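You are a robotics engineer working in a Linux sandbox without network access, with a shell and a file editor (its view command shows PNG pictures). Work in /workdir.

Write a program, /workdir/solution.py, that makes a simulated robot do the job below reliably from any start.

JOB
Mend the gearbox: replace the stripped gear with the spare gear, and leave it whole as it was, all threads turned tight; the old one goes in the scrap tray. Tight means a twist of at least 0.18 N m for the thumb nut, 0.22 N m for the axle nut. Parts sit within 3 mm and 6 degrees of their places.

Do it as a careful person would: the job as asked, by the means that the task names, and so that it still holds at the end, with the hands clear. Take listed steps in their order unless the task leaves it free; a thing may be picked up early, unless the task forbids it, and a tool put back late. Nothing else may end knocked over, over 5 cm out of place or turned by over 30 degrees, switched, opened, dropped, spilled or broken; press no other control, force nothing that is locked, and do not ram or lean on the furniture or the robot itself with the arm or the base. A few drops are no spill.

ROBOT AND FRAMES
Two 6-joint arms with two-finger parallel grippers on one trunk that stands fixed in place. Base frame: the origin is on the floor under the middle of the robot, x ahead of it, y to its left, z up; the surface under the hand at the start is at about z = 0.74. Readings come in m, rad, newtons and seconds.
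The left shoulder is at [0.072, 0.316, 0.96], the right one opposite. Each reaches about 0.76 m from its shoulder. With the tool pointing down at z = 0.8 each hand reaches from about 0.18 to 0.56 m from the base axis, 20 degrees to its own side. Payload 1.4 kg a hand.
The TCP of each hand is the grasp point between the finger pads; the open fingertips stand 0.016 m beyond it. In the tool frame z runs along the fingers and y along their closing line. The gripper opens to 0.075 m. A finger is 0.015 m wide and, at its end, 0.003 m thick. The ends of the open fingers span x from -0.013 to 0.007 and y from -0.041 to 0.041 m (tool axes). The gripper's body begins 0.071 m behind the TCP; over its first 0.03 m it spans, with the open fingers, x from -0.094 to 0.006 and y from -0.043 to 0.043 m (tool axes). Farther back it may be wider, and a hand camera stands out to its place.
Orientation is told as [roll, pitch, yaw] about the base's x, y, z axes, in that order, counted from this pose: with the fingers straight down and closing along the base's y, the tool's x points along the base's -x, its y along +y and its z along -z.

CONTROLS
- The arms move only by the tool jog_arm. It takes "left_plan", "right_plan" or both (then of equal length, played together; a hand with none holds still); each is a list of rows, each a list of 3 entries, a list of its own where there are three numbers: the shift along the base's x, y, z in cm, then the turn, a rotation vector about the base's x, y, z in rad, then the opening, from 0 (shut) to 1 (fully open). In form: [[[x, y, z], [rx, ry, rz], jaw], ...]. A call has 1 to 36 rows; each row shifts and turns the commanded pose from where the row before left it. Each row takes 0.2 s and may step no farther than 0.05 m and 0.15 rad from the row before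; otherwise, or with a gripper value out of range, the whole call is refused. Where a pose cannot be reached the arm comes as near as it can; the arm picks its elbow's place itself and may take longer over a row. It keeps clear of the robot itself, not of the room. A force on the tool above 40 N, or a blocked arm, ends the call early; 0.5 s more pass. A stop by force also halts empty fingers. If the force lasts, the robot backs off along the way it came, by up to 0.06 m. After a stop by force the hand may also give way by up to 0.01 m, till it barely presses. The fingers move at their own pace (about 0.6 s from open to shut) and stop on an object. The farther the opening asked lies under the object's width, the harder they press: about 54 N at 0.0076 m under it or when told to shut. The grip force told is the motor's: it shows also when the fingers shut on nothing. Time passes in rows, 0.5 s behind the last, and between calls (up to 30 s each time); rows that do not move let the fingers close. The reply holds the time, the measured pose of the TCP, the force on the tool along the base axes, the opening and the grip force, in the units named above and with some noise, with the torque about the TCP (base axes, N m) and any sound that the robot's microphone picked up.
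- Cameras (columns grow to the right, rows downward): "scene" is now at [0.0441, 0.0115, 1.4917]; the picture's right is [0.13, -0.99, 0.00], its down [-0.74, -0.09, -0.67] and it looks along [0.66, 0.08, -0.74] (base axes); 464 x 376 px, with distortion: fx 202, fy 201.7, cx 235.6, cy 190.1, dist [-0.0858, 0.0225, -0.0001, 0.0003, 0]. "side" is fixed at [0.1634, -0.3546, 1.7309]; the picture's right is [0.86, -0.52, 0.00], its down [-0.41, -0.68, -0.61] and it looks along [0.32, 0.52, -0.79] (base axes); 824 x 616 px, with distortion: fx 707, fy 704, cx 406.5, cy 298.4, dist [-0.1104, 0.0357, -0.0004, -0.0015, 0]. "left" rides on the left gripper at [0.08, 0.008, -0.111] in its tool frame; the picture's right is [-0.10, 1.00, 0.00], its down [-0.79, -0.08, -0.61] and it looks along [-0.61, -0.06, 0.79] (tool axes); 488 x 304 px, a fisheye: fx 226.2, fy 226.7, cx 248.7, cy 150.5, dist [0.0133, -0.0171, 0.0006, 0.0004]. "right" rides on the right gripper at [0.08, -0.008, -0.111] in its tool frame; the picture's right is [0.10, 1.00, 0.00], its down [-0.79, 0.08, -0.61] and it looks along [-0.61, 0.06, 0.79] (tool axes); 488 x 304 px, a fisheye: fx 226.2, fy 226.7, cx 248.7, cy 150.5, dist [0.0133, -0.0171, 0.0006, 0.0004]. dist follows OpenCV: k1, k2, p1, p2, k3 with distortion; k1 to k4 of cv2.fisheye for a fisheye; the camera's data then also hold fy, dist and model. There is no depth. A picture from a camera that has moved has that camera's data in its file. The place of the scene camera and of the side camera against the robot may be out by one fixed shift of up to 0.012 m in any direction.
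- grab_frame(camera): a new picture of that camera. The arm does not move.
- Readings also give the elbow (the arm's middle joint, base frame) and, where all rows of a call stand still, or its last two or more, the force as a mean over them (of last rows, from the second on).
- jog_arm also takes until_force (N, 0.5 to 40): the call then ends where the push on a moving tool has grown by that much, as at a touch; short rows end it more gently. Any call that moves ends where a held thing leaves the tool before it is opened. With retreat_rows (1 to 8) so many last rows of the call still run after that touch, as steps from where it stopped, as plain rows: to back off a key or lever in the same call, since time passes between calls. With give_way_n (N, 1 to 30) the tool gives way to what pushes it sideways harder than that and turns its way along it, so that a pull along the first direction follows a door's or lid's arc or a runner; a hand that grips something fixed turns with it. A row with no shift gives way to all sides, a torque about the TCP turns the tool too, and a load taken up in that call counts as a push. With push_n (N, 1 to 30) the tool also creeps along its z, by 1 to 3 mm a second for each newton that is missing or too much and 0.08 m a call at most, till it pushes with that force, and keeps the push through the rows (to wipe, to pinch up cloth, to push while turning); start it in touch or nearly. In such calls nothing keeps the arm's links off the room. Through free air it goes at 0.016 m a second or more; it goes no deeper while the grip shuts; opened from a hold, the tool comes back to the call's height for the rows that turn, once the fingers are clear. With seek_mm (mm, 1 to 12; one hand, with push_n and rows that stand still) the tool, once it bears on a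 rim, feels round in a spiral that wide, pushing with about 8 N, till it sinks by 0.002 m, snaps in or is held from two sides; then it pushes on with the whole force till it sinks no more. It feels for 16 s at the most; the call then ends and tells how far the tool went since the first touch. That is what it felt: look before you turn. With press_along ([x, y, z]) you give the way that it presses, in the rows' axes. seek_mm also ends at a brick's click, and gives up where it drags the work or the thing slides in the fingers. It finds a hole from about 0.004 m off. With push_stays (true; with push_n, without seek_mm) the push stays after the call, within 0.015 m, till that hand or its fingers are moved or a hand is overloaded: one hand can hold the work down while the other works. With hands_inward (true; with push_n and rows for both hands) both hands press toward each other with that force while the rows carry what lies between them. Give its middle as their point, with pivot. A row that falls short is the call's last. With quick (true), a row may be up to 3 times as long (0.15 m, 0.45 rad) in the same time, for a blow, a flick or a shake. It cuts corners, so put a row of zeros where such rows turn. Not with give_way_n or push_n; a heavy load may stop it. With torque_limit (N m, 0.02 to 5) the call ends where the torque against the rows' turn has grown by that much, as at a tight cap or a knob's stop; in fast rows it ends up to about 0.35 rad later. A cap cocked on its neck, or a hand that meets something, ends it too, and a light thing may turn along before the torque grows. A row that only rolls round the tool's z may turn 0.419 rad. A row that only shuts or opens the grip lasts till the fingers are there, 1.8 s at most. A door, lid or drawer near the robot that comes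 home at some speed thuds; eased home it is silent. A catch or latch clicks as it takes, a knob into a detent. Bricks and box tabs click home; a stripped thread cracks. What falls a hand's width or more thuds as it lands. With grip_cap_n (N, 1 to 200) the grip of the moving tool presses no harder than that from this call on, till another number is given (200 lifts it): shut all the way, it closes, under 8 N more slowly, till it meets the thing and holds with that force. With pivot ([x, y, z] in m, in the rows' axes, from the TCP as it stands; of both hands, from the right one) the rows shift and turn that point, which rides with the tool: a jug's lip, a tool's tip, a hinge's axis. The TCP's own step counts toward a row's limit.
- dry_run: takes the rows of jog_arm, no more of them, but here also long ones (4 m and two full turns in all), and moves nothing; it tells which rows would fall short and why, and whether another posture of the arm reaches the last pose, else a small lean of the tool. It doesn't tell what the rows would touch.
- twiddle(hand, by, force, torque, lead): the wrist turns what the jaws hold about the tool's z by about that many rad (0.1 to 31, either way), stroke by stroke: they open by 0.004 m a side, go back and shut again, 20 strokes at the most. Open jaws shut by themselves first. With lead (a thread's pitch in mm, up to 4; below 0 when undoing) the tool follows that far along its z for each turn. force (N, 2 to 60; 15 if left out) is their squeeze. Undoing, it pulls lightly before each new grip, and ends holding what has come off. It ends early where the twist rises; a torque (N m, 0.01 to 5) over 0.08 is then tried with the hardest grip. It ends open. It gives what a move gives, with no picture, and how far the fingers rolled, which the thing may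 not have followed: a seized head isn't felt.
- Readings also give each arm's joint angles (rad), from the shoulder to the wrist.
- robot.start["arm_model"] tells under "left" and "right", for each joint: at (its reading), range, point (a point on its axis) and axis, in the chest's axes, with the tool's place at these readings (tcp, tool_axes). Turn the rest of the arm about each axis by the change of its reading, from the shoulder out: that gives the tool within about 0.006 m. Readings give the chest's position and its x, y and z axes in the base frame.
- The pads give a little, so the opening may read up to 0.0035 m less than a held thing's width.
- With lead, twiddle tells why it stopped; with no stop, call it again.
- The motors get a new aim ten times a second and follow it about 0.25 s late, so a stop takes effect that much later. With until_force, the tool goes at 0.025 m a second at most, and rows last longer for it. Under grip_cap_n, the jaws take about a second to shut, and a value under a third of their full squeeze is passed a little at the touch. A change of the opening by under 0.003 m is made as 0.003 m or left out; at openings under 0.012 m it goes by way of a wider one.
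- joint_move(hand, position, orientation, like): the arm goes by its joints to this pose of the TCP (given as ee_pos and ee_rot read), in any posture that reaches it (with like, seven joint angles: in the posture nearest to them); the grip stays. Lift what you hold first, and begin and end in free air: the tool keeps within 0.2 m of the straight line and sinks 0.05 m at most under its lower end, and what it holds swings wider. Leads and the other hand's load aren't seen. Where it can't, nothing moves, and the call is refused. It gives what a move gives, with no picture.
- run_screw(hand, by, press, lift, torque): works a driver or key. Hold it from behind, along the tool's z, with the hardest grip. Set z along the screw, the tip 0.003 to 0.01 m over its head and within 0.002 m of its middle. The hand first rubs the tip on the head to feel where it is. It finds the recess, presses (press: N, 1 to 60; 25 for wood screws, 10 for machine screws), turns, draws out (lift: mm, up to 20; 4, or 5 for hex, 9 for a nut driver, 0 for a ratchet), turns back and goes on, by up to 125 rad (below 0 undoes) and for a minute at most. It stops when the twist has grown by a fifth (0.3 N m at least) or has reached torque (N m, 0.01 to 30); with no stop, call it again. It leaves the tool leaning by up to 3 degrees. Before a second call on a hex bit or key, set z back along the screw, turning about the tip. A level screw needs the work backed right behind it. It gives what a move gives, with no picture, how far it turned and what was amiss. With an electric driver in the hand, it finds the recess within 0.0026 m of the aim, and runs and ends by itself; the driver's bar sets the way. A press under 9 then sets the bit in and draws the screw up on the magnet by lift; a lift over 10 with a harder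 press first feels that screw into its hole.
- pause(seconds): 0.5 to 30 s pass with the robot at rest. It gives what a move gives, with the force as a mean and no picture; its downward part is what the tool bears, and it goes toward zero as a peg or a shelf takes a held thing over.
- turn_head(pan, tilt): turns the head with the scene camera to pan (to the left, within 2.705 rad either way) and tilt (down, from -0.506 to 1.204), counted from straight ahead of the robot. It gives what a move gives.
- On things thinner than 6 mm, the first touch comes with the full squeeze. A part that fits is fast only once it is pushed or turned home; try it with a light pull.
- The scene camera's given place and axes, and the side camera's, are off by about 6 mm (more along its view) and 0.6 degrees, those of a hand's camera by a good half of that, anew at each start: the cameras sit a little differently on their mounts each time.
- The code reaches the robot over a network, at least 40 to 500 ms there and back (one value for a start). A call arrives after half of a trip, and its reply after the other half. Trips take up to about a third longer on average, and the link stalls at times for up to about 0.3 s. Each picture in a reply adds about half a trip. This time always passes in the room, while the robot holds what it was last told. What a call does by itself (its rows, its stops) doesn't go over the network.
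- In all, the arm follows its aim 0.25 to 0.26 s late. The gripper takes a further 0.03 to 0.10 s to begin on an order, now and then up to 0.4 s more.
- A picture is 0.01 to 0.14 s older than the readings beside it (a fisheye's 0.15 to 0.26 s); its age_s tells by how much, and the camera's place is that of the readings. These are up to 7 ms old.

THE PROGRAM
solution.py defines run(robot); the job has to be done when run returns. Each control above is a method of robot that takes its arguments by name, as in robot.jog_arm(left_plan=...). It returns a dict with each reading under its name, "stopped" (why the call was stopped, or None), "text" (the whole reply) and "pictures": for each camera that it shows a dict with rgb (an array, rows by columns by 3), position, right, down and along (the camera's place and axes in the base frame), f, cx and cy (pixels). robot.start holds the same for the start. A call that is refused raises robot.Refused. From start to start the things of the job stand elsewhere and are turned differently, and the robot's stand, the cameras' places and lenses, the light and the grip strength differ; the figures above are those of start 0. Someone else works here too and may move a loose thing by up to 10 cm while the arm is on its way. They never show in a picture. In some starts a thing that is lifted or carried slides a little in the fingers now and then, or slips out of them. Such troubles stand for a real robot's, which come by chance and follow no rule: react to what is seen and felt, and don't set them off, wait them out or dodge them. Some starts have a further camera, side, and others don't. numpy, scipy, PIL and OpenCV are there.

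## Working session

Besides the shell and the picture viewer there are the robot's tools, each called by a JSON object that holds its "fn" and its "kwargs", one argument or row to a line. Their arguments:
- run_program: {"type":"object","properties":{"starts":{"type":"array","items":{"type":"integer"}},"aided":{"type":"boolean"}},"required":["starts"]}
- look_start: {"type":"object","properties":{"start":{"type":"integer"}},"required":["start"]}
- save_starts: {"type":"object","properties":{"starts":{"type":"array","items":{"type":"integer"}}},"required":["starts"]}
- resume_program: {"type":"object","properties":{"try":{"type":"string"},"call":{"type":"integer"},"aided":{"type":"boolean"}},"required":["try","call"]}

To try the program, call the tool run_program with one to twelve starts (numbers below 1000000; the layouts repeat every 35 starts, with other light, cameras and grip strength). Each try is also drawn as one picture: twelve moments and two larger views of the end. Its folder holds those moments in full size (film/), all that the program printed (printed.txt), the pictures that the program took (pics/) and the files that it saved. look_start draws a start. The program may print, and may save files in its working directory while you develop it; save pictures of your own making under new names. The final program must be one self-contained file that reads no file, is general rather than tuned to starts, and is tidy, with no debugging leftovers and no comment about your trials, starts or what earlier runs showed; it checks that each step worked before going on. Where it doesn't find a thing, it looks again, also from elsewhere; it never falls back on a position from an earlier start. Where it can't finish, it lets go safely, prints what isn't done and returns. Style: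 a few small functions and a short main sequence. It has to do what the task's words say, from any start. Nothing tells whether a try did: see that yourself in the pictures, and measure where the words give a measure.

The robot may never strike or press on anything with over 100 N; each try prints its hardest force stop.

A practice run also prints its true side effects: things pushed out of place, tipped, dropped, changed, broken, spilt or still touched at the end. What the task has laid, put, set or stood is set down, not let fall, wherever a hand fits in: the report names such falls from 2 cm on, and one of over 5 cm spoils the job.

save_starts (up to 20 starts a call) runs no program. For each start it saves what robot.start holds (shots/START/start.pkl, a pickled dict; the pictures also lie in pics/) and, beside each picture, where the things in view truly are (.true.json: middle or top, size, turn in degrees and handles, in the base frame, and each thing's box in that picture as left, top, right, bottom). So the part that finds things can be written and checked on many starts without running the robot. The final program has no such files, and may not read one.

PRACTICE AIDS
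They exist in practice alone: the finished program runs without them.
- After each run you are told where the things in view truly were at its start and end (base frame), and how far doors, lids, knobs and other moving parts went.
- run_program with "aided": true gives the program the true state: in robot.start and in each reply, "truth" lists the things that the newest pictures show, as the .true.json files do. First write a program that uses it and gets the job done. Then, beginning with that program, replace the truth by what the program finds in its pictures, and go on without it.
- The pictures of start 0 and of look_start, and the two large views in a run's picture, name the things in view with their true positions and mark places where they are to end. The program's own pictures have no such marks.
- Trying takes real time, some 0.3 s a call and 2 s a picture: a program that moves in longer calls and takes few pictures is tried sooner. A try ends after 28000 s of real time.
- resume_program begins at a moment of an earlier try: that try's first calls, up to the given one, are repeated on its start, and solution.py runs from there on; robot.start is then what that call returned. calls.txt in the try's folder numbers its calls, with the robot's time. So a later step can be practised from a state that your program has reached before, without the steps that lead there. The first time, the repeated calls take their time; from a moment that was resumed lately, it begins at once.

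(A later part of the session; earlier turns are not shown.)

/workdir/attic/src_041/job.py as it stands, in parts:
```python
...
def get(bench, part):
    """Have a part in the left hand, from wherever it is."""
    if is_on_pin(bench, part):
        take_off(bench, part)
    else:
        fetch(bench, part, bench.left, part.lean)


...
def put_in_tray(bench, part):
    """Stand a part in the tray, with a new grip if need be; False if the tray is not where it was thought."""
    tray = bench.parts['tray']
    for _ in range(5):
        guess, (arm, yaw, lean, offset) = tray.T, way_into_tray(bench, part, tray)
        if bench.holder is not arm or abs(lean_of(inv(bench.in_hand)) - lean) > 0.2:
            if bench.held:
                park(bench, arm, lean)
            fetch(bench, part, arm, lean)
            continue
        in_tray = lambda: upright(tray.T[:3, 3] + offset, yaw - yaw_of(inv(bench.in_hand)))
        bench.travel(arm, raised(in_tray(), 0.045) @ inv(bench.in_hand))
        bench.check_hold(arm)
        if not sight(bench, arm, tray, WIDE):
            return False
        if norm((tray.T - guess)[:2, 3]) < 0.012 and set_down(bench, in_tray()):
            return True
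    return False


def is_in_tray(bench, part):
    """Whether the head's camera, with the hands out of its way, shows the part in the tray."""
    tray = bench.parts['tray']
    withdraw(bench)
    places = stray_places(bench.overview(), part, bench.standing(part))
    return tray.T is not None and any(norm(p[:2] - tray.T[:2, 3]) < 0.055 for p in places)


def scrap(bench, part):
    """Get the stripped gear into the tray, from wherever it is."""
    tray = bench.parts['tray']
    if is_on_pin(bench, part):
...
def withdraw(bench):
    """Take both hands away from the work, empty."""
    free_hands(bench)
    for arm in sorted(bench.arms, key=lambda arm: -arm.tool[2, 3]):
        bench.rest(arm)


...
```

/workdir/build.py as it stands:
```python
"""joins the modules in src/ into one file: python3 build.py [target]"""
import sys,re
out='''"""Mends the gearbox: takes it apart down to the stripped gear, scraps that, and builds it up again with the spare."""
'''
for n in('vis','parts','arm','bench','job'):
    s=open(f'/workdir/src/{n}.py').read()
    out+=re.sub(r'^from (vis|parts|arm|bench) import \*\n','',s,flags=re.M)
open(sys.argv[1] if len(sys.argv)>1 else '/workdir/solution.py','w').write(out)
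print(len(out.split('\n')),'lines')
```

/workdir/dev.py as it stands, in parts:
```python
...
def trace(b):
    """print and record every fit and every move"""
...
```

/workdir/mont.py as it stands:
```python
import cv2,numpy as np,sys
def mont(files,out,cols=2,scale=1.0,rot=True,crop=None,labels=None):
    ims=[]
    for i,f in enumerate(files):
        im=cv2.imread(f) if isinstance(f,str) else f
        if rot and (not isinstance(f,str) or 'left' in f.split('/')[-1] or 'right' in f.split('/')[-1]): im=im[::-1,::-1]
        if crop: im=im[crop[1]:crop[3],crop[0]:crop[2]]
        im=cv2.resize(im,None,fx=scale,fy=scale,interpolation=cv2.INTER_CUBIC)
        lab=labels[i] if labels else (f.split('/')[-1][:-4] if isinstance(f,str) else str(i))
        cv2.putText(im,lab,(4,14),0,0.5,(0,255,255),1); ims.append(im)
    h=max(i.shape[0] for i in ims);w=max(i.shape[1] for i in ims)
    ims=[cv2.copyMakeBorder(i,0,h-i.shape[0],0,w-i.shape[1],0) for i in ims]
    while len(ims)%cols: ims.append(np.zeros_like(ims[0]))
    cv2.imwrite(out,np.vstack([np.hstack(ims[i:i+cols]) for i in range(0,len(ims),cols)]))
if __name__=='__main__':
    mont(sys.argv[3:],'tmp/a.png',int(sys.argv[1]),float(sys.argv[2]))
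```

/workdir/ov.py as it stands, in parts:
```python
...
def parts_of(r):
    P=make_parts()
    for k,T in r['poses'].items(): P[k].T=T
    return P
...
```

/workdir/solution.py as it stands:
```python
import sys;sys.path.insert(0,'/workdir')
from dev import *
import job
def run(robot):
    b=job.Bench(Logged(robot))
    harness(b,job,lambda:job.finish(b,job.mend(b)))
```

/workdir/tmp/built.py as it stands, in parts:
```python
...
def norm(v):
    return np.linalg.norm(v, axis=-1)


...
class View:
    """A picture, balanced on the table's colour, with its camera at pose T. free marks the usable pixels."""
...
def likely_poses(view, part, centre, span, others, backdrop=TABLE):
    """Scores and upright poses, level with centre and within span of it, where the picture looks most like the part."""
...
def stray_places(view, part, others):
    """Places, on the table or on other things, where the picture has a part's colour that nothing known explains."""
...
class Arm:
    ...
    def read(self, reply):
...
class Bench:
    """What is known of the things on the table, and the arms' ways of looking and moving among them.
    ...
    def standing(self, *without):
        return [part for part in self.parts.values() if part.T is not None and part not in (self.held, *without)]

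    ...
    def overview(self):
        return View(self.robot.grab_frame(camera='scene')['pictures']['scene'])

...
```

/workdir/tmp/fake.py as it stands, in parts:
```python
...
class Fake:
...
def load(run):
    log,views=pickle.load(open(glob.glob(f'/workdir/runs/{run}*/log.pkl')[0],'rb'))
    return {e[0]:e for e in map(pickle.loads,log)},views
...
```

```bash
cd /workdir/tmp; cat > tintray.py <<'E'
from fake import *
import ov,dev
for d in sorted(g for r in sys.argv[1:] for g in glob.glob(f'/workdir/runs/{r}_start*')):
    run=d.split('/')[-1];log,views=load(run)
    for r in views:
        if 'is_in_tray' not in r['tag']: continue
        P=ov.parts_of(r);part=P['stripped gear'];tray=P['tray'];V=View(ov.Fake(r['pic']).pic)
        if tray.T is None: continue
        others=[p for p in P.values() if p.T is not None and p is not part]
        pl=list(stray_places(V,part,others))
        tt=[t for t in r['truth'] if t['name']=='scrap tray'];tg=[t for t in r['truth'] if t['name']=='stripped gear']
        c=lambda t:np.array(t.get('centre',t.get('top')))[:2]*1e3
        lp=likely_poses(V,tray,tray.T[:3,3],0.12,[p for p in others if p is not tray])
        print(run,r['n'],r['tag'][-5:],'tray est',tray.T[:2,3]*1e3,'scene',[(round(float(s),2),T[:2,3]*1e3) for s,T in lp[:1]],'true',[c(t) for t in tt[:1]],'gear',[c(t) for t in tg],'places',[(p[:2]*1e3,round(norm(p[:2]-tray.T[:2,3])*1e3)) for p in pl if norm(p[:2]-tray.T[:2,3])<.12])
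E
python3 tintray.py 040 041 2>&1 | sed -e 's/array(//g; s/  */ /g' | cut -c1-220
```

```text
040_start144 452 True tray est [ 627.5 -181.2] scene [(0.78, [ 624.5, -187.2]))] true [[ 625., -177.])] gear [[ 626., -179.])] places [([ 598.8, -178.1]), 29)]
040_start145 428 True tray est [597.7 -56.4] scene [(0.82, [594.7, -62.4]))] true [[598., -53.])] gear [[597., -54.])] places [([568. , -59.6]), 30)]
040_start146 451 True tray est [473.2 -43.5] scene [(0.84, [485.2, -37.5]))] true [[474., -41.])] gear [[477., -42.])] places [([467.9, -34.5]), 10)]
040_start147 427 True tray est [661.3 101.2] scene [(0.54, [658.3, 107.2]))] true [[662., 99.])] gear [[661., 98.])] places [([628.6, 100.6]), 33)]
040_start148 445 True tray est [ 634.2 -141.6] scene [(0.79, [ 634.2, -138.6]))] true [[ 628., -150.])] gear [[ 631., -147.])] places [([ 611.8, -129.6]), 25)]
040_start149 521 True tray est [ 492.3 -160.6] scene [(0.84, [ 492.3, -169.6]))] true [[ 491., -151.])] gear [[ 492., -154.])] places [([ 472.5, -165.7]), 21)]
040_start150 437 True tray est [552.4 -85.2] scene [(0.85, [570.4, -67.2]))] true [[550., -90.])] gear [[548., -92.])] places [([542. , -64.4]), 23)]
040_start151 654 False tray est [620. -63.] scene [(0.96, [620., -63.]))] true [[603., -67.])] gear [[338., 46.])] places []
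040_start151 789 False tray est [620. -63.] scene [(0.97, [620., -63.]))] true [[603., -67.])] gear [[338., 46.])] places []
040_start151 914 False tray est [620. -63.] scene [(0.97, [620., -63.]))] true [[603., -67.])] gear [[338., 46.])] places []
040_start151 1047 False tray est [620. -63.] scene [(0.97, [620., -63.]))] true [[603., -67.])] gear [[338., 46.])] places []
040_start151 1179 False tray est [620. -63.] scene [(0.97, [620., -63.]))] true [[603., -67.])] gear [[338., 46.])] places []
040_start151 1834 False tray est [620. -63.] scene [(0.97, [617., -63.]))] true [[603., -67.])] gear [[339., 45.])] places []
040_start151 1869 True tray est [615.7 -67.2] scene [(0.85, [618.7, -64.2]))] true [[603., -67.])] gear [[606., -63.])] places [([593.7, -57.6]), 24)]
040_start152 439 True tray est [ 512.5 -198.1] scene [(0.85, [ 512.5, -195.1]))] true [[ 513., -202.])] gear [[ 517., -202.])] places [([ 495.6, -186.4]), 21)]
040_start153 461 True tray est [ 508.5 -187.2] scene [(0.81, [ 508.5, -184.2]))] true [[ 505., -188.])] gear [[ 507., -190.])] places [([ 487.6, -179. ]), 22)]
040_start154 423 True tray est [ 572.5 -203. ] scene [(0.86, [ 575.5, -206. ]))] true [[ 567., -194.])] gear [[ 572., -195.])] places [([ 555.2, -198.2]), 18)]
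040_start155 451 True tray est [ 483.2 -241.2] scene [(0.84, [ 486.2, -238.2]))] true [[ 480., -238.])] gear [[ 477., -240.])] places [([ 462.8, -231.3]), 23)]
041_start156 504 True tray est [ 537.5 -172.1] scene [(0.84, [ 543.5, -145.1]))] true [[ 539., -163.])] gear [[ 529., -158.])] places [([ 508.1, -132.9]), 49)]
041_start157 464 True tray est [ 556.2 -214.5] scene [(0.86, [ 556.2, -205.5]))] true [[ 557., -217.])] gear [[ 554., -211.])] places [([ 528.6, -191.6]), 36)]
041_start158 641 True tray est [ 689.9 -151. ] scene [(0.78, [ 689.9, -145. ]))] true [[ 689., -165.])] gear [[ 690., -162.])] places [([ 658.7, -136.5]), 34)]
041_start159 442 True tray est [ 493.4 -194.7] scene [(0.87, [ 508.4, -203.7]))] true [[ 491., -196.])] gear [[ 495., -198.])] places [([ 488.1, -196.9]), 6)]
041_start160 487 True tray est [ 656.2 -157.4] scene [(0.84, [ 656.2, -154.4]))] true [[ 652., -146.])] gear [[ 654., -149.])] places [([ 630.4, -150.3]), 27)]
041_start161 538 True tray est [612.5 15.4] scene [(0.82, [621.5, 30.4]))] true [[607., 19.])] gear [[617., 18.])] places [([606.1, 27.8]), 14)]
041_start162 454 True tray est [615.6 -62.8] scene [(0.77, [615.6, -62.8]))] true [[615., -64.])] gear [[612., -62.])] places [([588.8, -55.7]), 28)]
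041_start163 494 True tray est [606.5 -76.2] scene [(0.87, [594.5, -88.2]))] true [[605., -82.])] gear [[611., -82.])] places [([576.4, -83. ]), 31)]
041_start164 463 True tray est [ 519.4 -309.1] scene [(0.81, [ 519.4, -300.1]))] true [[ 520., -306.])] gear [[ 523., -304.])] places [([ 499.1, -286.5]), 30)]
041_start165 427 True tray est [ 483.3 -127.3] scene [(0.82, [ 471.3, -115.3]))] true [[ 483., -120.])] gear [[ 476., -110.])] places [([444.7, -98.1]), 48)]
041_start166 874 True tray est [ 725.7 -181.2] scene [(0.76, [ 725.7, -181.2]))] true [[ 722., -186.])] gear [[ 713., -189.])] places [([ 684.1, -176.9]), 42)]
041_start167 479 False tray est [ 565.7 -299.1] scene [(0.8, [ 586.7, -251.1]))] true [[ 560., -273.])] gear [[ 564., -273.])] places [([ 566.3, -242.9]), 56)]
041_start167 484 False tray est [ 565.7 -299.1] scene [(0.79, [ 586.7, -251.1]))] true [[ 560., -273.])] gear [[ 564., -273.])] places [([ 566.2, -242.9]), 56)]
041_start167 628 True tray est [ 565.7 -299.1] scene [(0.51, [ 586.7, -257.1]))] true [[ 560., -273.])] gear [[ 564., -273.])] places [([ 567.4, -244.3]), 55)]
```

```bash
cd /workdir/tmp; cat > ttray.py <<'E'
import glob,re,sys
for f in sorted(g for r in sys.argv[1:] for g in glob.glob(f'/workdir/runs/{r}_start*/trace.txt')):
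    L=[re.sub(r'\s+',' ',l.replace('array(','')) for l in open(f)]
    out=[]
    for i,l in enumerate(L):
        if l.startswith('<< sight') and ' tray ' in L[i-1]:
            m=re.search(r'tray (\d+)/([\d.]+).*\]\), (-?\d+)\) \[\(\[.*?\]\), (-?[\d.]+)',L[i-1])
            if m: out.append('%s:%s d%d'%(l[9],m[2],abs((float(m[3])-float(m[4])+90)%180-90)))
        if l.startswith('<< set_down False'): out.append('X')
    print(f.split('/')[-2],*out[:12])
E
python3 ttray.py 034 040 041
```

```text
034_start120 T:0.49 d1
034_start121 T:0.66 d1
034_start122 T:0.62 d0
034_start123 T:0.41 d1
034_start124 T:0.82 d0
034_start125 T:0.45 d0
034_start126 T:0.47 d0
034_start127 T:0.74 d0
034_start128 T:0.66 d1
034_start129 T:0.76 d0
034_start130 T:0.60 d0 T:0.66 d1
034_start131 F:0.02 d83 T:0.60 d1
040_start144 T:0.74 d0
040_start145 T:0.60 d0
040_start146 T:0.76 d0 T:0.75 d1
040_start147 T:0.56 d0
040_start148 T:0.79 d1
040_start149 T:0.78 d0
040_start150 T:0.82 d1 T:0.62 d1
040_start151 T:0.56 d1
040_start152 T:0.79 d0
040_start153 T:0.71 d0
040_start154 T:0.65 d1
040_start155 T:0.56 d1
041_start156 T:0.48 d1 T:0.65 d1
041_start157 T:0.57 d0
041_start158 T:0.75 d0
041_start159 T:0.81 d1 T:0.78 d0
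041_start160 T:0.67 d2
041_start161 T:0.58 d89 T:0.72 d90 X T:0.70 d90 X T:0.71 d90 X T:0.56 d90 T:0.71 d90 X T:0.70 d90 X
041_start162 T:0.71 d0
041_start163 T:0.66 d0 T:0.70 d1
041_start164 T:0.55 d0
041_start165 T:0.62 d0 T:0.60 d0
041_start166 T:0.72 d1
041_start167 T:0.74 d3 T:0.77 d2
```

```bash
cd /workdir/tmp; cat ed.py; python3 - <<'E'
p='/workdir/src/job.py';s=open(p).read()
old='''    tray = bench.parts['tray']
    withdraw(bench)
    places = stray_places(bench.overview(), part, bench.standing(part))
    return tray.T is not None and any(norm(p[:2] - tray.T[:2, 3]) < 0.055 for p in places)
'''
new='''    withdraw(bench)
    view, tray = bench.overview(), bench.parts['tray']
    if tray.T is None:
        return False
    seen = likely_poses(view, tray, tray.T[:3, 3], 0.06, bench.standing(part, tray))
    tray.T = seen[0][1] if seen and seen[0][0] > 0.35 else tray.T
    return any(norm(p[:2] - tray.T[:2, 3]) < 0.055 for p in stray_places(view, part, bench.standing(part)))
'''
assert old in s;open(p,'w').write(s.replace(old,new))
E
cat > tintray2.py <<'E'
from fake import *
import ov,dev,job
job.withdraw=lambda b:None
for d in sorted(g for r in sys.argv[1:] for g in glob.glob(f'/workdir/runs/{r}_start*')):
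    run=d.split('/')[-1];log,views=load(run);out=[]
    for r in views:
        if 'is_in_tray' not in r['tag']: continue
        b=Bench(Fake());b.robot.pic=ov.Fake(r['pic']).pic
        for k,T in r['poses'].items(): b.parts[k].T=T
        part,tray=b.parts['stripped gear'],b.parts['tray'];res=job.is_in_tray(b,part)
        tt=[t for t in r['truth'] if t['name']=='scrap tray'];tg=[t for t in r['truth'] if t['name']=='stripped gear']
        c=lambda t:np.array(t.get('centre',t.get('top')))[:2]
        dd=[round(norm(p[:2]-tray.T[:2,3])*1e3) for p in stray_places(b.overview(),part,b.standing(part))] if tray.T is not None else []
        out.append('%s/%s:%s'%(str(res)[0],str(bool(tt and tg and norm(c(tt[0])-c(tg[0]))<.045))[0],min(dd,default='-')))
    print(run[-3:],*out,end=' | ')
E
python3 tintray2.py 034 040 041
```

```text
def edit(path,pairs):
    s=open('/workdir/'+path).read()
    for a,b in pairs:
        assert s.count(a)==1,(path,a,s.count(a))
        s=s.replace(a,b)
    open('/workdir/'+path,'w').write(s)
def between(path,start,end,new):
    """replace from the line beginning with start up to (not including) the one beginning with end"""
    s=open('/workdir/'+path).read();i=s.index('\n'+start)+1;j=s.index('\n'+end,i)+1 if end else len(s)
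    open('/workdir/'+path,'w').write(s[:i]+new+s[j:])
120 T/T:30 | 121 T/T:23 | 122 T/T:31 | 123 T/T:9 | 124 T/T:23 | 125 T/T:31 | 126 T/T:21 | 127 T/T:18 | 128 T/T:18 | 129 T/T:25 | 130 T/T:21 | 131 F/F:245 F/F:- F/F:- T/T:23 | 144 T/T:27 | 145 T/T:27 | 146 T/T:18 | 147 T/T:30 | 148 T/T:24 | 149 T/T:20 | 150 T/T:29 | 151 F/F:253 F/F:252 F/F:248 F/F:252 F/F:252 F/F:228 T/T:26 | 152 T/T:19 | 153 T/T:21 | 154 T/T:22 | 155 T/T:24 | 156 T/T:38 | 157 T/T:31 | 158 T/T:32 | 159 T/T:21 | 160 T/T:26 | 161 F/F:- F/F:- T/T:16 | 162 T/T:28 | 163 T/T:19 | 164 T/T:24 | 165 T/T:32 | 166 T/T:42 | 167 T/T:24 T/T:24 T/T:24 | 
```

```bash
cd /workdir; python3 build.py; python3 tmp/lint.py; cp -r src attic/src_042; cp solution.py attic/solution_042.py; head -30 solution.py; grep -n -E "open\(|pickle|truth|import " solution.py
```

```text
1897 lines
1897 lines
"""Mends the gearbox: takes it apart down to the stripped gear, scraps that, and builds it up again with the spare."""
from collections import namedtuple
from copy import copy
from functools import lru_cache
from itertools import cycle, islice, product

import cv2
import numpy as np
from scipy import ndimage
from scipy.spatial.transform import Rotation as Rot


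# ---------------------------------------------------------------- poses

def rotation(vector):
    return cv2.Rodrigues(np.asarray(vector, float))[0]


def rotvec(R):
    return Rot.from_matrix(R).as_rotvec()


def pose(p=(0, 0, 0), R=np.eye(3)):
    T = np.eye(4)
    T[:3, :3], T[:3, 3] = R, p
    return T


def upright(p=(0, 0, 0), yaw=0.0):
    return pose(p, rotation([0, 0, yaw]))
2:from collections import namedtuple
3:from copy import copy
4:from functools import lru_cache
5:from itertools import cycle, islice, product
7:import cv2
8:import numpy as np
9:from scipy import ndimage
10:from scipy.spatial.transform import Rotation as Rot
```

{"fn": "run_program", "kwargs": {
  "starts": [168,169,170,171,172,173,174,175,176,177,178,179]
}}

```text
start 168: the program ran to its end; ended at 2579 s after 1066 calls; force stops 0; side effects: none; picture: runs/042_start168/film.png
truly, at the start (base frame, m): spare gear middle [0.632, 0.095, 0.754], turned 170.0 degrees; output gear middle [0.507, 0.25, 0.827], turned -90.0 degrees; drive wheel middle [0.507, 0.25, 0.854], turned -90.0 degrees; bearing bridge middle [0.507, 0.217, 0.809], turned -90.0 degrees; spacer middle [0.507, 0.25, 0.877], turned -90.0 degrees; thumb nut middle [0.507, 0.298, 0.821], turned -90.0 degrees; thumb nut middle [0.507, 0.137, 0.821], turned -90.0 degrees; axle nut middle [0.507, 0.25, 0.891], turned -90.0 degrees; stripped gear middle [0.507, 0.207, 0.786], turned -90.0 degrees; scrap tray top [0.645, -0.184, 0.744], turned -73.0 degrees; scrap tray middle [0.645, -0.184, 0.754], turned -73.0 degrees
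truly, at the end (base frame, m): spare gear middle [0.507, 0.207, 0.786], turned -162.0 degrees; output gear middle [0.507, 0.25, 0.827], turned -90.0 degrees; drive wheel middle [0.508, 0.25, 0.854], turned -90.0 degrees; bearing bridge middle [0.508, 0.217, 0.809], turned -90.0 degrees; spacer middle [0.507, 0.25, 0.877], turned -151.0 degrees; thumb nut middle [0.507, 0.298, 0.821], turned -36.0 degrees; thumb nut middle [0.507, 0.137, 0.821], turned 9.0 degrees; axle nut middle [0.507, 0.25, 0.891], turned -60.0 degrees; stripped gear middle [0.646, -0.181, 0.758], turned -175.0 degrees; scrap tray top [0.645, -0.184, 0.744], turned -73.0 degrees; scrap tray middle [0.645, -0.184, 0.754], turned -73.0 degrees
Trouble: the spacer left the fingers.
Trouble: the wheel left the fingers.

start 169: the program ran to its end; ended at 2345 s after 1018 calls; force stops 0; side effects: none; picture: runs/042_start169/film.png
truly, at the start (base frame, m): spare gear middle [0.602, 0.059, 0.754], turned 27.0 degrees; output gear middle [0.507, 0.25, 0.827], turned -90.0 degrees; drive wheel middle [0.507, 0.25, 0.854], turned -90.0 degrees; bearing bridge middle [0.507, 0.217, 0.809], turned -90.0 degrees; spacer middle [0.507, 0.25, 0.877], turned -90.0 degrees; thumb nut middle [0.507, 0.298, 0.821], turned -90.0 degrees; thumb nut middle [0.507, 0.137, 0.821], turned -90.0 degrees; axle nut middle [0.507, 0.25, 0.891], turned -90.0 degrees; stripped gear middle [0.507, 0.207, 0.786], turned -90.0 degrees; scrap tray top [0.496, -0.277, 0.744], turned -73.0 degrees; scrap tray middle [0.496, -0.277, 0.754], turned -73.0 degrees
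truly, at the end (base frame, m): spare gear middle [0.507, 0.207, 0.786], turned -127.0 degrees; output gear middle [0.507, 0.25, 0.827], turned -90.0 degrees; drive wheel middle [0.507, 0.25, 0.854], turned -90.0 degrees; bearing bridge middle [0.506, 0.218, 0.809], turned -90.0 degrees; spacer middle [0.507, 0.25, 0.877], turned -121.0 degrees; thumb nut middle [0.507, 0.137, 0.821], turned 13.0 degrees; axle nut middle [0.507, 0.25, 0.891], turned -12.0 degrees; stripped gear middle [0.501, -0.274, 0.758], turned -78.0 degrees; scrap tray top [0.496, -0.277, 0.744], turned -73.0 degrees; scrap tray middle [0.496, -0.277, 0.754], turned -73.0 degrees

start 170: the program ran to its end; ended at 2201 s after 947 calls; force stops 0; side effects: none; picture: runs/042_start170/film.png
truly, at the start (base frame, m): spare gear middle [0.453, 0.061, 0.754], turned -51.0 degrees; output gear middle [0.457, 0.3, 0.827], turned -90.0 degrees; drive wheel middle [0.457, 0.3, 0.854], turned -90.0 degrees; bearing bridge middle [0.457, 0.267, 0.809], turned -90.0 degrees; spacer middle [0.457, 0.3, 0.877], turned -90.0 degrees; thumb nut middle [0.457, 0.348, 0.821], turned -90.0 degrees; thumb nut middle [0.457, 0.187, 0.821], turned -90.0 degrees; axle nut middle [0.457, 0.3, 0.891], turned -90.0 degrees; stripped gear middle [0.457, 0.257, 0.786], turned -90.0 degrees; scrap tray top [0.58, -0.1, 0.744], turned -77.0 degrees; scrap tray middle [0.58, -0.1, 0.754], turned -77.0 degrees; leaflet middle [0.803, 0.128, 0.873], turned -90.0 degrees
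truly, at the end (base frame, m): spare gear middle [0.457, 0.257, 0.786], turned -54.0 degrees; output gear middle [0.457, 0.3, 0.827], turned -90.0 degrees; drive wheel middle [0.457, 0.3, 0.854], turned -90.0 degrees; bearing bridge middle [0.458, 0.268, 0.809], turned -90.0 degrees; spacer middle [0.457, 0.3, 0.877], turned -90.0 degrees; thumb nut middle [0.457, 0.348, 0.821], turned -24.0 degrees; thumb nut middle [0.457, 0.187, 0.821], turned 98.0 degrees; axle nut middle [0.457, 0.3, 0.891], turned -134.0 degrees; stripped gear middle [0.582, -0.101, 0.758], turned -115.0 degrees; scrap tray top [0.58, -0.1, 0.744], turned -77.0 degrees; scrap tray middle [0.58, -0.1, 0.754], turned -77.0 degrees

start 171: the program ran to its end; ended at 2617 s after 931 calls; force stops 0; side effects: none; picture: runs/042_start171/film.png
truly, at the start (base frame, m): spare gear middle [0.363, 0.174, 0.754], turned 175.0 degrees; output gear middle [0.457, 0.35, 0.827], turned -90.0 degrees; drive wheel middle [0.457, 0.35, 0.854], turned -90.0 degrees; bearing bridge middle [0.457, 0.317, 0.809], turned -90.0 degrees; spacer middle [0.457, 0.35, 0.877], turned -90.0 degrees; thumb nut middle [0.457, 0.237, 0.821], turned -90.0 degrees; axle nut middle [0.457, 0.35, 0.891], turned -90.0 degrees; stripped gear middle [0.457, 0.307, 0.786], turned -90.0 degrees; scrap tray top [0.55, -0.023, 0.744], turned -94.0 degrees; scrap tray middle [0.55, -0.023, 0.754], turned -94.0 degrees
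truly, at the end (base frame, m): spare gear middle [0.457, 0.307, 0.786], turned 162.0 degrees; output gear middle [0.457, 0.35, 0.827], turned -90.0 degrees; drive wheel middle [0.457, 0.35, 0.854], turned -90.0 degrees; bearing bridge middle [0.457, 0.318, 0.809], turned -90.0 degrees; spacer middle [0.457, 0.35, 0.877], turned -108.0 degrees; thumb nut middle [0.457, 0.237, 0.821], turned -64.0 degrees; axle nut middle [0.457, 0.35, 0.891], turned 21.0 degrees; stripped gear middle [0.55, -0.028, 0.758], turned -126.0 degrees; scrap tray top [0.55, -0.023, 0.744], turned -94.0 degrees; leaflet middle [0.715, 0.31, 0.873], turned -77.0 degrees; scrap tray middle [0.55, -0.023, 0.754], turned -94.0 degrees

start 172: the program ran to its end; ended at 2407 s after 967 calls; force stops 0; side effects: none; picture: runs/042_start172/film.png
truly, at the start (base frame, m): spare gear middle [0.429, 0.14, 0.754], turned 107.0 degrees; output gear middle [0.507, 0.3, 0.827], turned -90.0 degrees; drive wheel middle [0.507, 0.3, 0.854], turned -90.0 degrees; bearing bridge middle [0.507, 0.267, 0.809], turned -90.0 degrees; spacer middle [0.507, 0.3, 0.877], turned -90.0 degrees; thumb nut middle [0.507, 0.348, 0.821], turned -90.0 degrees; thumb nut middle [0.507, 0.187, 0.821], turned -90.0 degrees; axle nut middle [0.507, 0.3, 0.891], turned -90.0 degrees; stripped gear middle [0.507, 0.257, 0.786], turned -90.0 degrees; scrap tray top [0.539, -0.161, 0.744], turned -72.0 degrees; scrap tray middle [0.539, -0.161, 0.754], turned -72.0 degrees; leaflet middle [0.831, 0.231, 0.873], turned -80.0 degrees
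truly, at the end (base frame, m): spare gear middle [0.507, 0.257, 0.786], turned 90.0 degrees; output gear middle [0.507, 0.3, 0.827], turned -90.0 degrees; drive wheel middle [0.507, 0.3, 0.854], turned -90.0 degrees; bearing bridge middle [0.506, 0.268, 0.809], turned -90.0 degrees; spacer middle [0.508, 0.3, 0.877], turned -119.0 degrees; thumb nut middle [0.507, 0.348, 0.821], turned -96.0 degrees; thumb nut middle [0.507, 0.187, 0.821], turned 65.0 degrees; axle nut middle [0.507, 0.3, 0.891], turned -54.0 degrees; stripped gear middle [0.54, -0.16, 0.758], turned -32.0 degrees; scrap tray top [0.539, -0.161, 0.744], turned -72.0 degrees; scrap tray middle [0.539, -0.161, 0.754], turned -72.0 degrees

start 173: the program ran to its end; ended at 2241 s after 955 calls; force stops 0; side effects: none; picture: runs/042_start173/film.png
truly, at the start (base frame, m): spare gear middle [0.544, 0.337, 0.754], turned 65.0 degrees; output gear middle [0.457, 0.3, 0.827], turned -90.0 degrees; drive wheel middle [0.457, 0.3, 0.854], turned -90.0 degrees; bearing bridge middle [0.457, 0.267, 0.809], turned -90.0 degrees; spacer middle [0.457, 0.3, 0.877], turned -90.0 degrees; thumb nut middle [0.457, 0.348, 0.821], turned -90.0 degrees; thumb nut middle [0.457, 0.187, 0.821], turned -90.0 degrees; axle nut middle [0.457, 0.3, 0.891], turned -90.0 degrees; stripped gear middle [0.457, 0.257, 0.786], turned -90.0 degrees; scrap tray top [0.668, -0.217, 0.744], turned -87.0 degrees; scrap tray middle [0.668, -0.217, 0.754], turned -87.0 degrees; leaflet middle [0.779, 0.17, 0.873], turned -99.0 degrees
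truly, at the end (base frame, m): spare gear middle [0.457, 0.257, 0.786], turned -91.0 degrees; output gear middle [0.457, 0.3, 0.827], turned -90.0 degrees; drive wheel middle [0.457, 0.3, 0.854], turned -90.0 degrees; bearing bridge middle [0.457, 0.267, 0.809], turned -90.0 degrees; spacer middle [0.457, 0.3, 0.877], turned -91.0 degrees; thumb nut middle [0.457, 0.187, 0.821], turned -96.0 degrees; axle nut middle [0.457, 0.3, 0.891], turned -53.0 degrees; stripped gear middle [0.67, -0.217, 0.758], turned -90.0 degrees; scrap tray top [0.668, -0.217, 0.744], turned -87.0 degrees; scrap tray middle [0.668, -0.217, 0.754], turned -87.0 degrees

start 174: the program ran to its end; ended at 2274 s after 968 calls; force stops 0; side effects: none; picture: runs/042_start174/film.png
truly, at the start (base frame, m): spare gear middle [0.639, 0.26, 0.754], turned 93.0 degrees; output gear middle [0.457, 0.3, 0.827], turned -90.0 degrees; drive wheel middle [0.457, 0.3, 0.854], turned -90.0 degrees; bearing bridge middle [0.457, 0.267, 0.809], turned -90.0 degrees; spacer middle [0.457, 0.3, 0.877], turned -90.0 degrees; thumb nut middle [0.457, 0.348, 0.821], turned -90.0 degrees; thumb nut middle [0.457, 0.187, 0.821], turned -90.0 degrees; axle nut middle [0.457, 0.3, 0.891], turned -90.0 degrees; stripped gear middle [0.457, 0.257, 0.786], turned -90.0 degrees; scrap tray top [0.546, -0.186, 0.744], turned -85.0 degrees; scrap tray middle [0.546, -0.186, 0.754], turned -85.0 degrees; leaflet middle [0.794, 0.08, 0.873], turned -91.0 degrees
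truly, at the end (base frame, m): spare gear middle [0.457, 0.257, 0.786], turned 54.0 degrees; output gear middle [0.457, 0.3, 0.827], turned -30.0 degrees; drive wheel middle [0.457, 0.3, 0.854], turned -90.0 degrees; bearing bridge middle [0.457, 0.268, 0.809], turned -90.0 degrees; spacer middle [0.457, 0.3, 0.877], turned -90.0 degrees; thumb nut middle [0.457, 0.348, 0.821], turned 8.0 degrees; thumb nut middle [0.457, 0.187, 0.821], turned 102.0 degrees; axle nut middle [0.457, 0.3, 0.891], turned -174.0 degrees; stripped gear middle [0.548, -0.185, 0.758], turned -115.0 degrees; scrap tray top [0.546, -0.186, 0.744], turned -85.0 degrees; scrap tray middle [0.546, -0.186, 0.754], turned -85.0 degrees

start 175: the program ran to its end; ended at 3190 s after 1302 calls; force stops 0; side effects: none; picture: runs/042_start175/film.png
truly, at the start (base frame, m): spare gear middle [0.614, 0.213, 0.754], turned -5.0 degrees; output gear middle [0.507, 0.35, 0.827], turned -90.0 degrees; drive wheel middle [0.507, 0.35, 0.854], turned -90.0 degrees; bearing bridge middle [0.507, 0.317, 0.809], turned -90.0 degrees; spacer middle [0.507, 0.35, 0.877], turned -90.0 degrees; thumb nut middle [0.507, 0.237, 0.821], turned -90.0 degrees; axle nut middle [0.507, 0.35, 0.891], turned -90.0 degrees; stripped gear middle [0.507, 0.307, 0.786], turned -90.0 degrees; scrap tray top [0.54, -0.203, 0.744], turned -88.0 degrees; scrap tray middle [0.54, -0.203, 0.754], turned -88.0 degrees
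truly, at the end (base frame, m): spare gear middle [0.507, 0.307, 0.786], turned -54.0 degrees; output gear middle [0.507, 0.35, 0.827], turned -43.0 degrees; drive wheel middle [0.507, 0.35, 0.854], turned -104.0 degrees; bearing bridge middle [0.507, 0.317, 0.809], turned -90.0 degrees; spacer middle [0.507, 0.35, 0.877], turned -90.0 degrees; thumb nut middle [0.507, 0.237, 0.821], turned 8.0 degrees; axle nut middle [0.507, 0.35, 0.891], turned -122.0 degrees; stripped gear middle [0.547, -0.2, 0.758], turned -87.0 degrees; scrap tray top [0.54, -0.203, 0.744], turned -88.0 degrees; scrap tray middle [0.54, -0.203, 0.754], turned -88.0 degrees
Trouble: the stripped gear left the fingers.
Trouble: the output gear does not go on.
Trouble: the bridge left the fingers.
Trouble: the near thumb nut left the fingers.

start 176: the program ran to its end; ended at 2622 s after 1176 calls; force stops 0; side effects: none; picture: runs/042_start176/film.png
truly, at the start (base frame, m): spare gear middle [0.388, 0.234, 0.754], turned -78.0 degrees; output gear middle [0.457, 0.35, 0.827], turned -90.0 degrees; drive wheel middle [0.457, 0.35, 0.854], turned -90.0 degrees; bearing bridge middle [0.457, 0.317, 0.809], turned -90.0 degrees; spacer middle [0.457, 0.35, 0.877], turned -90.0 degrees; thumb nut middle [0.457, 0.237, 0.821], turned -90.0 degrees; axle nut middle [0.457, 0.35, 0.891], turned -90.0 degrees; stripped gear middle [0.457, 0.307, 0.786], turned -90.0 degrees; scrap tray top [0.618, -0.167, 0.744], turned -106.0 degrees; scrap tray middle [0.618, -0.167, 0.754], turned -106.0 degrees
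truly, at the end (base frame, m): spare gear middle [0.457, 0.307, 0.786], turned -90.0 degrees; output gear middle [0.457, 0.35, 0.827], turned -164.0 degrees; drive wheel middle [0.457, 0.35, 0.854], turned -45.0 degrees; bearing bridge middle [0.457, 0.317, 0.809], turned -90.0 degrees; spacer middle [0.458, 0.35, 0.877], turned -90.0 degrees; thumb nut middle [0.457, 0.237, 0.821], turned -42.0 degrees; axle nut middle [0.457, 0.35, 0.891], turned -53.0 degrees; stripped gear middle [0.618, -0.166, 0.758], turned -173.0 degrees; scrap tray top [0.618, -0.167, 0.744], turned -106.0 degrees; scrap tray middle [0.618, -0.167, 0.754], turned -106.0 degrees
Trouble: the output gear does not go on.

start 177: the program ran to its end; ended at 2506 s after 1068 calls; force stops 0; side effects: none; picture: runs/042_start177/film.png
truly, at the start (base frame, m): spare gear middle [0.601, 0.185, 0.754], turned -179.0 degrees; output gear middle [0.457, 0.35, 0.827], turned -90.0 degrees; drive wheel middle [0.457, 0.35, 0.854], turned -90.0 degrees; bearing bridge middle [0.457, 0.317, 0.809], turned -90.0 degrees; spacer middle [0.457, 0.35, 0.877], turned -90.0 degrees; thumb nut middle [0.457, 0.398, 0.821], turned -90.0 degrees; thumb nut middle [0.457, 0.237, 0.821], turned -90.0 degrees; axle nut middle [0.457, 0.35, 0.891], turned -90.0 degrees; stripped gear middle [0.457, 0.307, 0.786], turned -90.0 degrees; scrap tray top [0.584, -0.185, 0.744], turned -65.0 degrees; scrap tray middle [0.584, -0.185, 0.754], turned -65.0 degrees
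truly, at the end (base frame, m): spare gear middle [0.457, 0.307, 0.786], turned -128.0 degrees; output gear middle [0.457, 0.35, 0.827], turned 150.0 degrees; drive wheel middle [0.457, 0.35, 0.854], turned -90.0 degrees; bearing bridge middle [0.456, 0.317, 0.809], turned -90.0 degrees; spacer middle [0.457, 0.35, 0.877], turned -90.0 degrees; thumb nut middle [0.457, 0.398, 0.821], turned -26.0 degrees; thumb nut middle [0.457, 0.237, 0.821], turned -41.0 degrees; axle nut middle [0.457, 0.35, 0.891], turned -122.0 degrees; stripped gear middle [0.586, -0.184, 0.758], turned -175.0 degrees; scrap tray top [0.584, -0.185, 0.744], turned -65.0 degrees; scrap tray middle [0.584, -0.185, 0.754], turned -65.0 degrees
Trouble: the output gear left the fingers.

start 178: the program ran to its end; ended at 2361 s after 962 calls; force stops 0; side effects: none; picture: runs/042_start178/film.png
truly, at the start (base frame, m): spare gear middle [0.459, 0.18, 0.754], turned -82.0 degrees; output gear middle [0.457, 0.4, 0.827], turned -90.0 degrees; drive wheel middle [0.457, 0.4, 0.854], turned -90.0 degrees; bearing bridge middle [0.457, 0.367, 0.809], turned -90.0 degrees; spacer middle [0.457, 0.4, 0.877], turned -90.0 degrees; thumb nut middle [0.457, 0.287, 0.821], turned -90.0 degrees; axle nut middle [0.457, 0.4, 0.891], turned -90.0 degrees; stripped gear middle [0.457, 0.357, 0.786], turned -90.0 degrees; scrap tray top [0.589, -0.101, 0.744], turned -124.0 degrees; scrap tray middle [0.589, -0.101, 0.754], turned -124.0 degrees
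truly, at the end (base frame, m): spare gear middle [0.457, 0.357, 0.786], turned -126.0 degrees; output gear middle [0.457, 0.4, 0.827], turned -90.0 degrees; drive wheel middle [0.457, 0.399, 0.854], turned -90.0 degrees; bearing bridge middle [0.457, 0.368, 0.809], turned -90.0 degrees; spacer middle [0.457, 0.401, 0.877], turned -90.0 degrees; thumb nut middle [0.457, 0.287, 0.821], turned -68.0 degrees; axle nut middle [0.457, 0.4, 0.891], turned -123.0 degrees; stripped gear middle [0.594, -0.101, 0.758], turned -123.0 degrees; scrap tray top [0.589, -0.101, 0.744], turned -124.0 degrees; scrap tray middle [0.589, -0.101, 0.754], turned -124.0 degrees
Trouble: the bridge left the fingers.

start 179: the program ran to its end; ended at 2552 s after 940 calls; force stops 0; side effects: none; picture: runs/042_start179/film.png
truly, at the start (base frame, m): spare gear middle [0.633, 0.081, 0.754], turned -140.0 degrees; output gear middle [0.507, 0.25, 0.827], turned -90.0 degrees; drive wheel middle [0.507, 0.25, 0.854], turned -90.0 degrees; bearing bridge middle [0.507, 0.217, 0.809], turned -90.0 degrees; spacer middle [0.507, 0.25, 0.877], turned -90.0 degrees; thumb nut middle [0.507, 0.298, 0.821], turned -90.0 degrees; thumb nut middle [0.507, 0.137, 0.821], turned -90.0 degrees; axle nut middle [0.507, 0.25, 0.891], turned -90.0 degrees; stripped gear middle [0.507, 0.207, 0.786], turned -90.0 degrees; scrap tray top [0.625, -0.177, 0.744], turned -107.0 degrees; scrap tray middle [0.625, -0.177, 0.754], turned -107.0 degrees
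truly, at the end (base frame, m): spare gear middle [0.507, 0.207, 0.786], turned -91.0 degrees; output gear middle [0.507, 0.25, 0.827], turned -90.0 degrees; drive wheel middle [0.507, 0.25, 0.854], turned -90.0 degrees; bearing bridge middle [0.507, 0.217, 0.809], turned -90.0 degrees; spacer middle [0.507, 0.25, 0.877], turned -120.0 degrees; thumb nut middle [0.507, 0.137, 0.821], turned 64.0 degrees; axle nut middle [0.507, 0.25, 0.891], turned -69.0 degrees; stripped gear middle [0.63, -0.174, 0.758], turned 176.0 degrees; scrap tray top [0.625, -0.177, 0.744], turned -107.0 degrees; scrap tray middle [0.625, -0.177, 0.754], turned -107.0 degrees
```

```bash
cd /workdir; ls runs/042_start176 runs/042_start176/film; cat tmp/pics_at.py; sed -n '700,705p' runs/042_start176/calls.txt | cut -c1-200; python3 - <<'E'
from PIL import Image
import glob
print(Image.open('/workdir/runs/042_start176/film.png').size)
E
```

```text
runs/042_start176:
calls.txt
film
film.png
pics
printed.txt
solution.py

runs/042_start176/film:
00_0s.png
01_48s.png
02_119s.png
03_260s.png
04_423s.png
05_655s.png
06_901s.png
07_1062s.png
08_1307s.png
09_1786s.png
10_2205s.png
11_2622s.png
"""pics_at.py try t0 t1 step cols scale: montage of the program's own pictures between two robot times"""
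import sys,os,glob
sys.path.insert(0,'/workdir')
from mont import mont
d='/workdir/runs/'+sys.argv[1];t0,t1,step,cols=map(int,sys.argv[2:6]);scale=float(sys.argv[6])
times=[float(l.split()[1]) for l in open(d+'/calls.txt') if 'grab_frame' in l]
files=sorted((f for f in glob.glob(d+'/pics/*.png') if int(os.path.basename(f).split('_')[0])>0),key=lambda f:int(os.path.basename(f).split('_')[0]))
print(len(times),len(files))
sel=[(t,f) for t,f in zip(times,files) if t0<=t<=t1][::step]
mont([f for t,f in sel],'/workdir/tmp/a.png',cols,scale,labels=['%d s %s'%(t,os.path.basename(f)[:-4]) for t,f in sel])
700 1526.5 s grab_frame
701 1528.2 s jog_arm
702 1530.6 s jog_arm
703 1533.0 s jog_arm
704 1535.4 s jog_arm
705 1537.8 s jog_arm
(1280, 1000)
```

```bash
cd /workdir; python3 - <<'E'
import glob,os,sys
sys.path.insert(0,'/workdir')
from mont import mont
fs=[]
for s in (169,171,173,175,176,178,179):
    d=f'runs/042_start{s}'
    times=[float(l.split()[1]) for l in open(d+'/calls.txt') if 'grab_frame' in l]
    fs.append(sorted(glob.glob(d+'/film/11_*.png'))[0])
from PIL import Image
print(Image.open(fs[0]).size)
mont(fs,'tmp/a.png',4,0.75,labels=[f.split('/')[1] for f in fs])
E
```

```text
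(640, 400)
```

View /workdir/tmp/a.png

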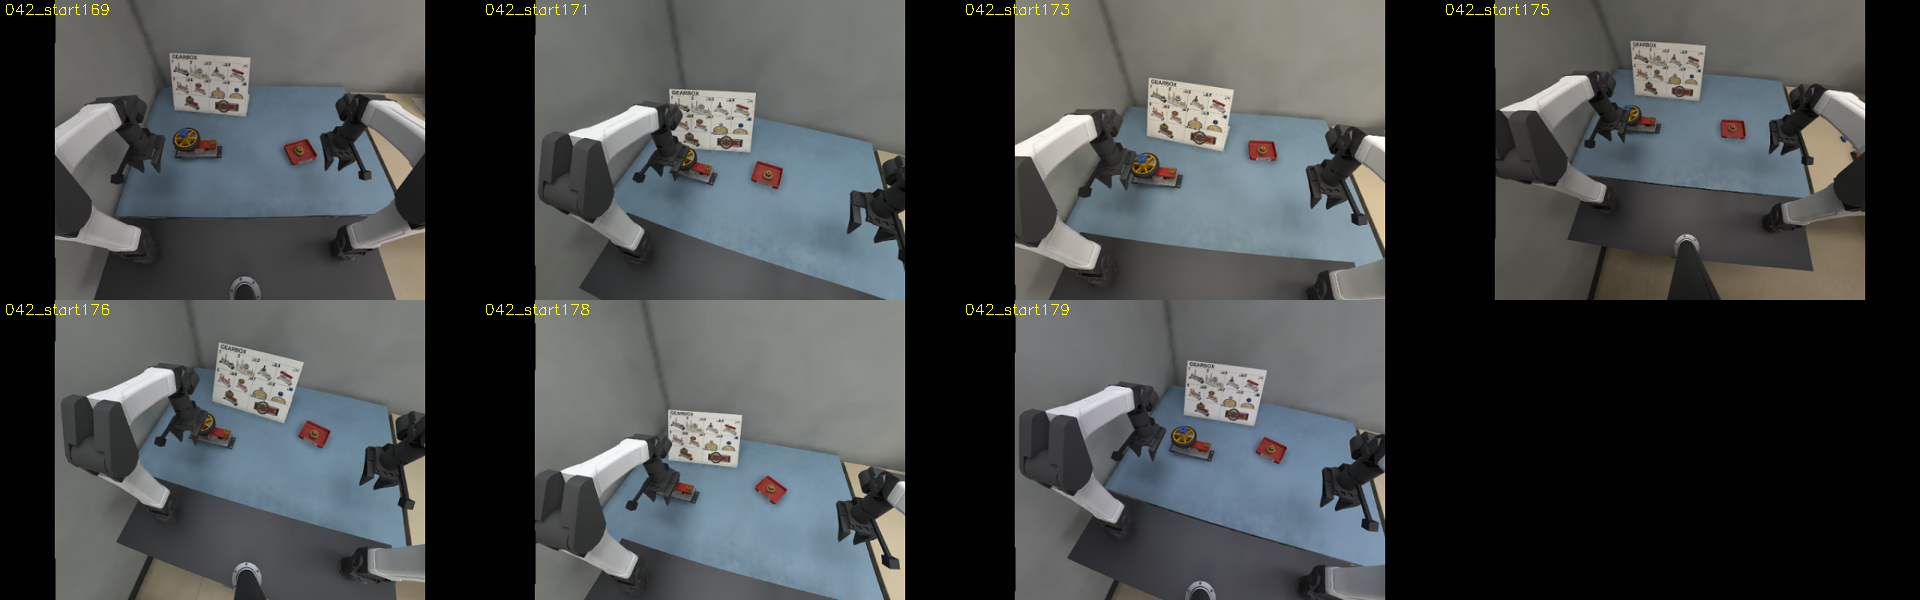

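```bash
cd /workdir; cat > tmp/lastpics.py <<'E'
"""lastpics.py run [share]: the hand's picture at about the time the wheel goes on, and its last one"""
import glob,os,sys
sys.path.insert(0,'/workdir')
from mont import mont
import cv2,numpy as np
ims=[];labels=[]
for d in sorted(glob.glob(f'/workdir/runs/{sys.argv[1]}_start*')):
    files=sorted(glob.glob(d+'/pics/*_left.png'),key=lambda f:int(os.path.basename(f).split('_')[0]))
    # last picture in which no wheel sits on the gearbox: the one with the most red before the end
    red=[]
    for f in files[-75:]:
        im=cv2.imread(f).astype(float)+6;red.append((np.log(im[...,2]/im[...,1])>.55)[120:,100:390].sum())
    k=int(np.argmax(red[15:]))+15
    for f in(files[-75:][k],files[-1]):
        ims.append(cv2.imread(f)[40:,74:414]);labels.append(d[-3:]+' '+os.path.basename(f)[:-9])
mont(ims,'/workdir/tmp/a.png',6,0.95,labels=labels)
E
python3 tmp/lastpics.py 042
```

```text
(no output)
```

View /workdir/tmp/a.png

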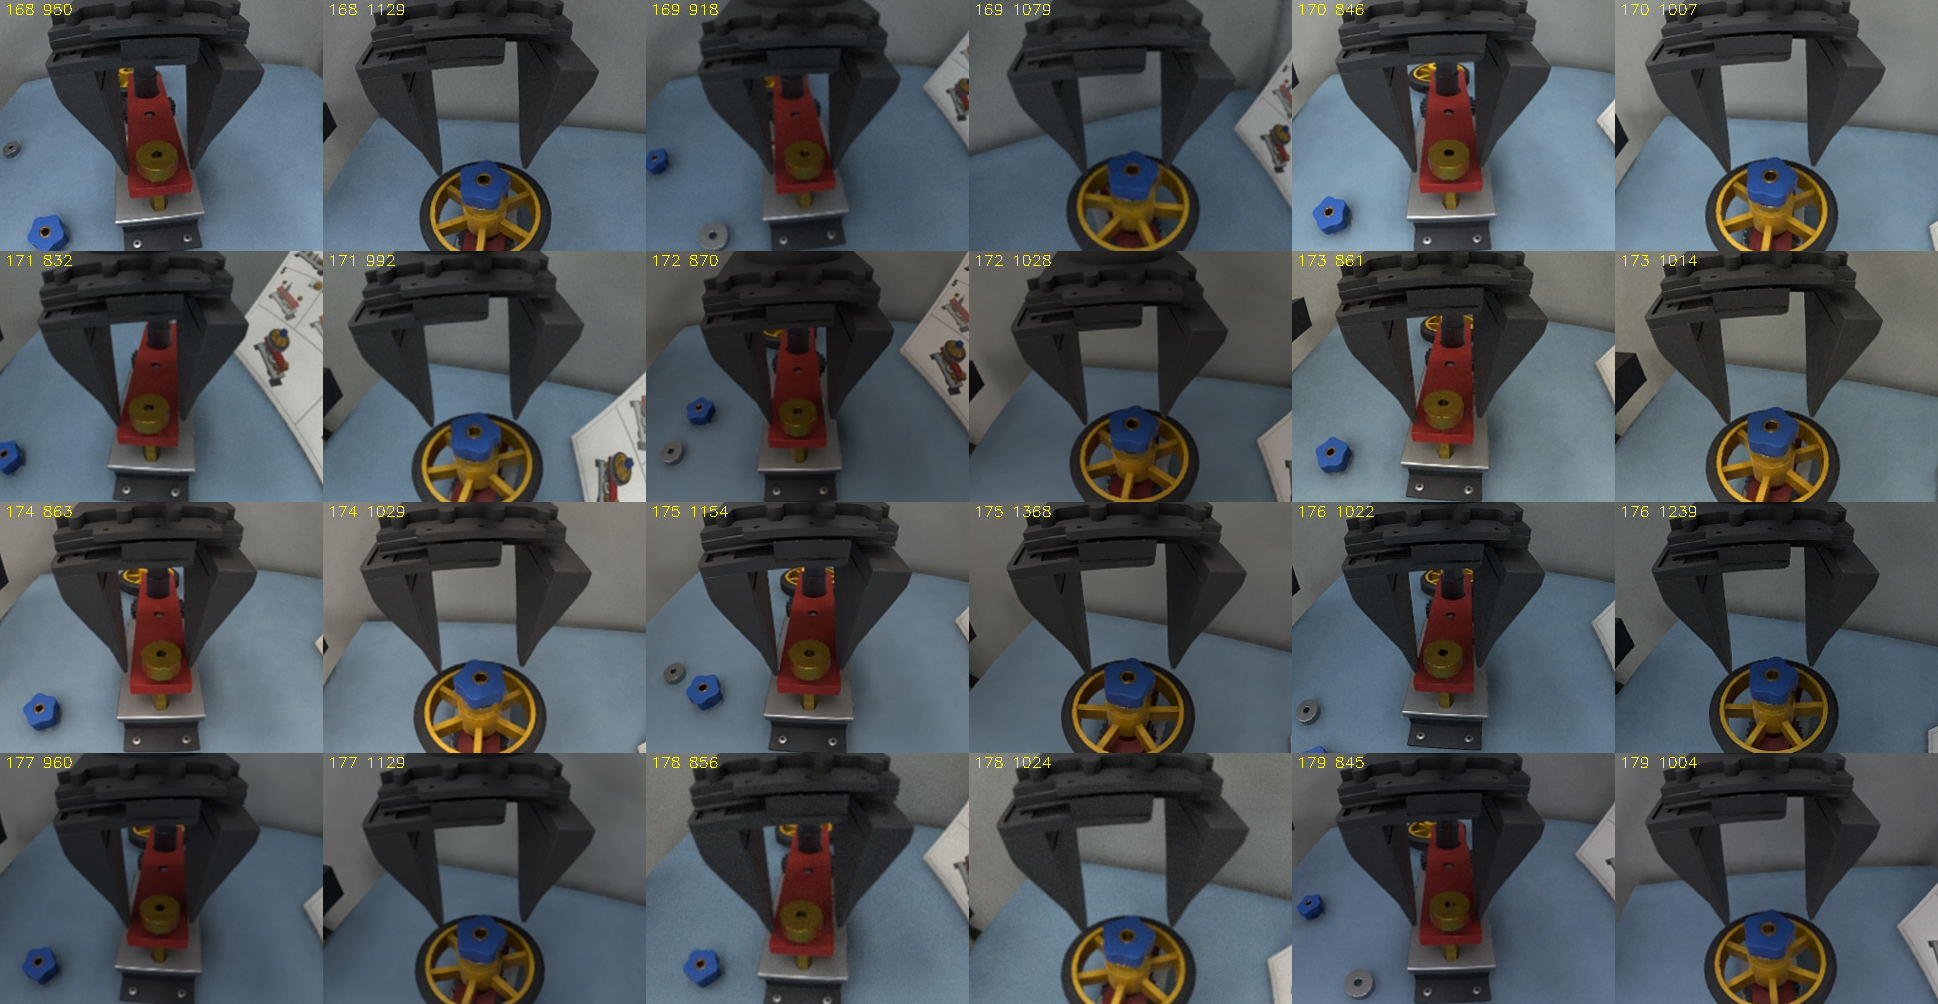

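```bash
cd /workdir; python3 tmp/pics_at.py 042_start176 1130 1480 3 5 0.8
```

```text
207 207
```

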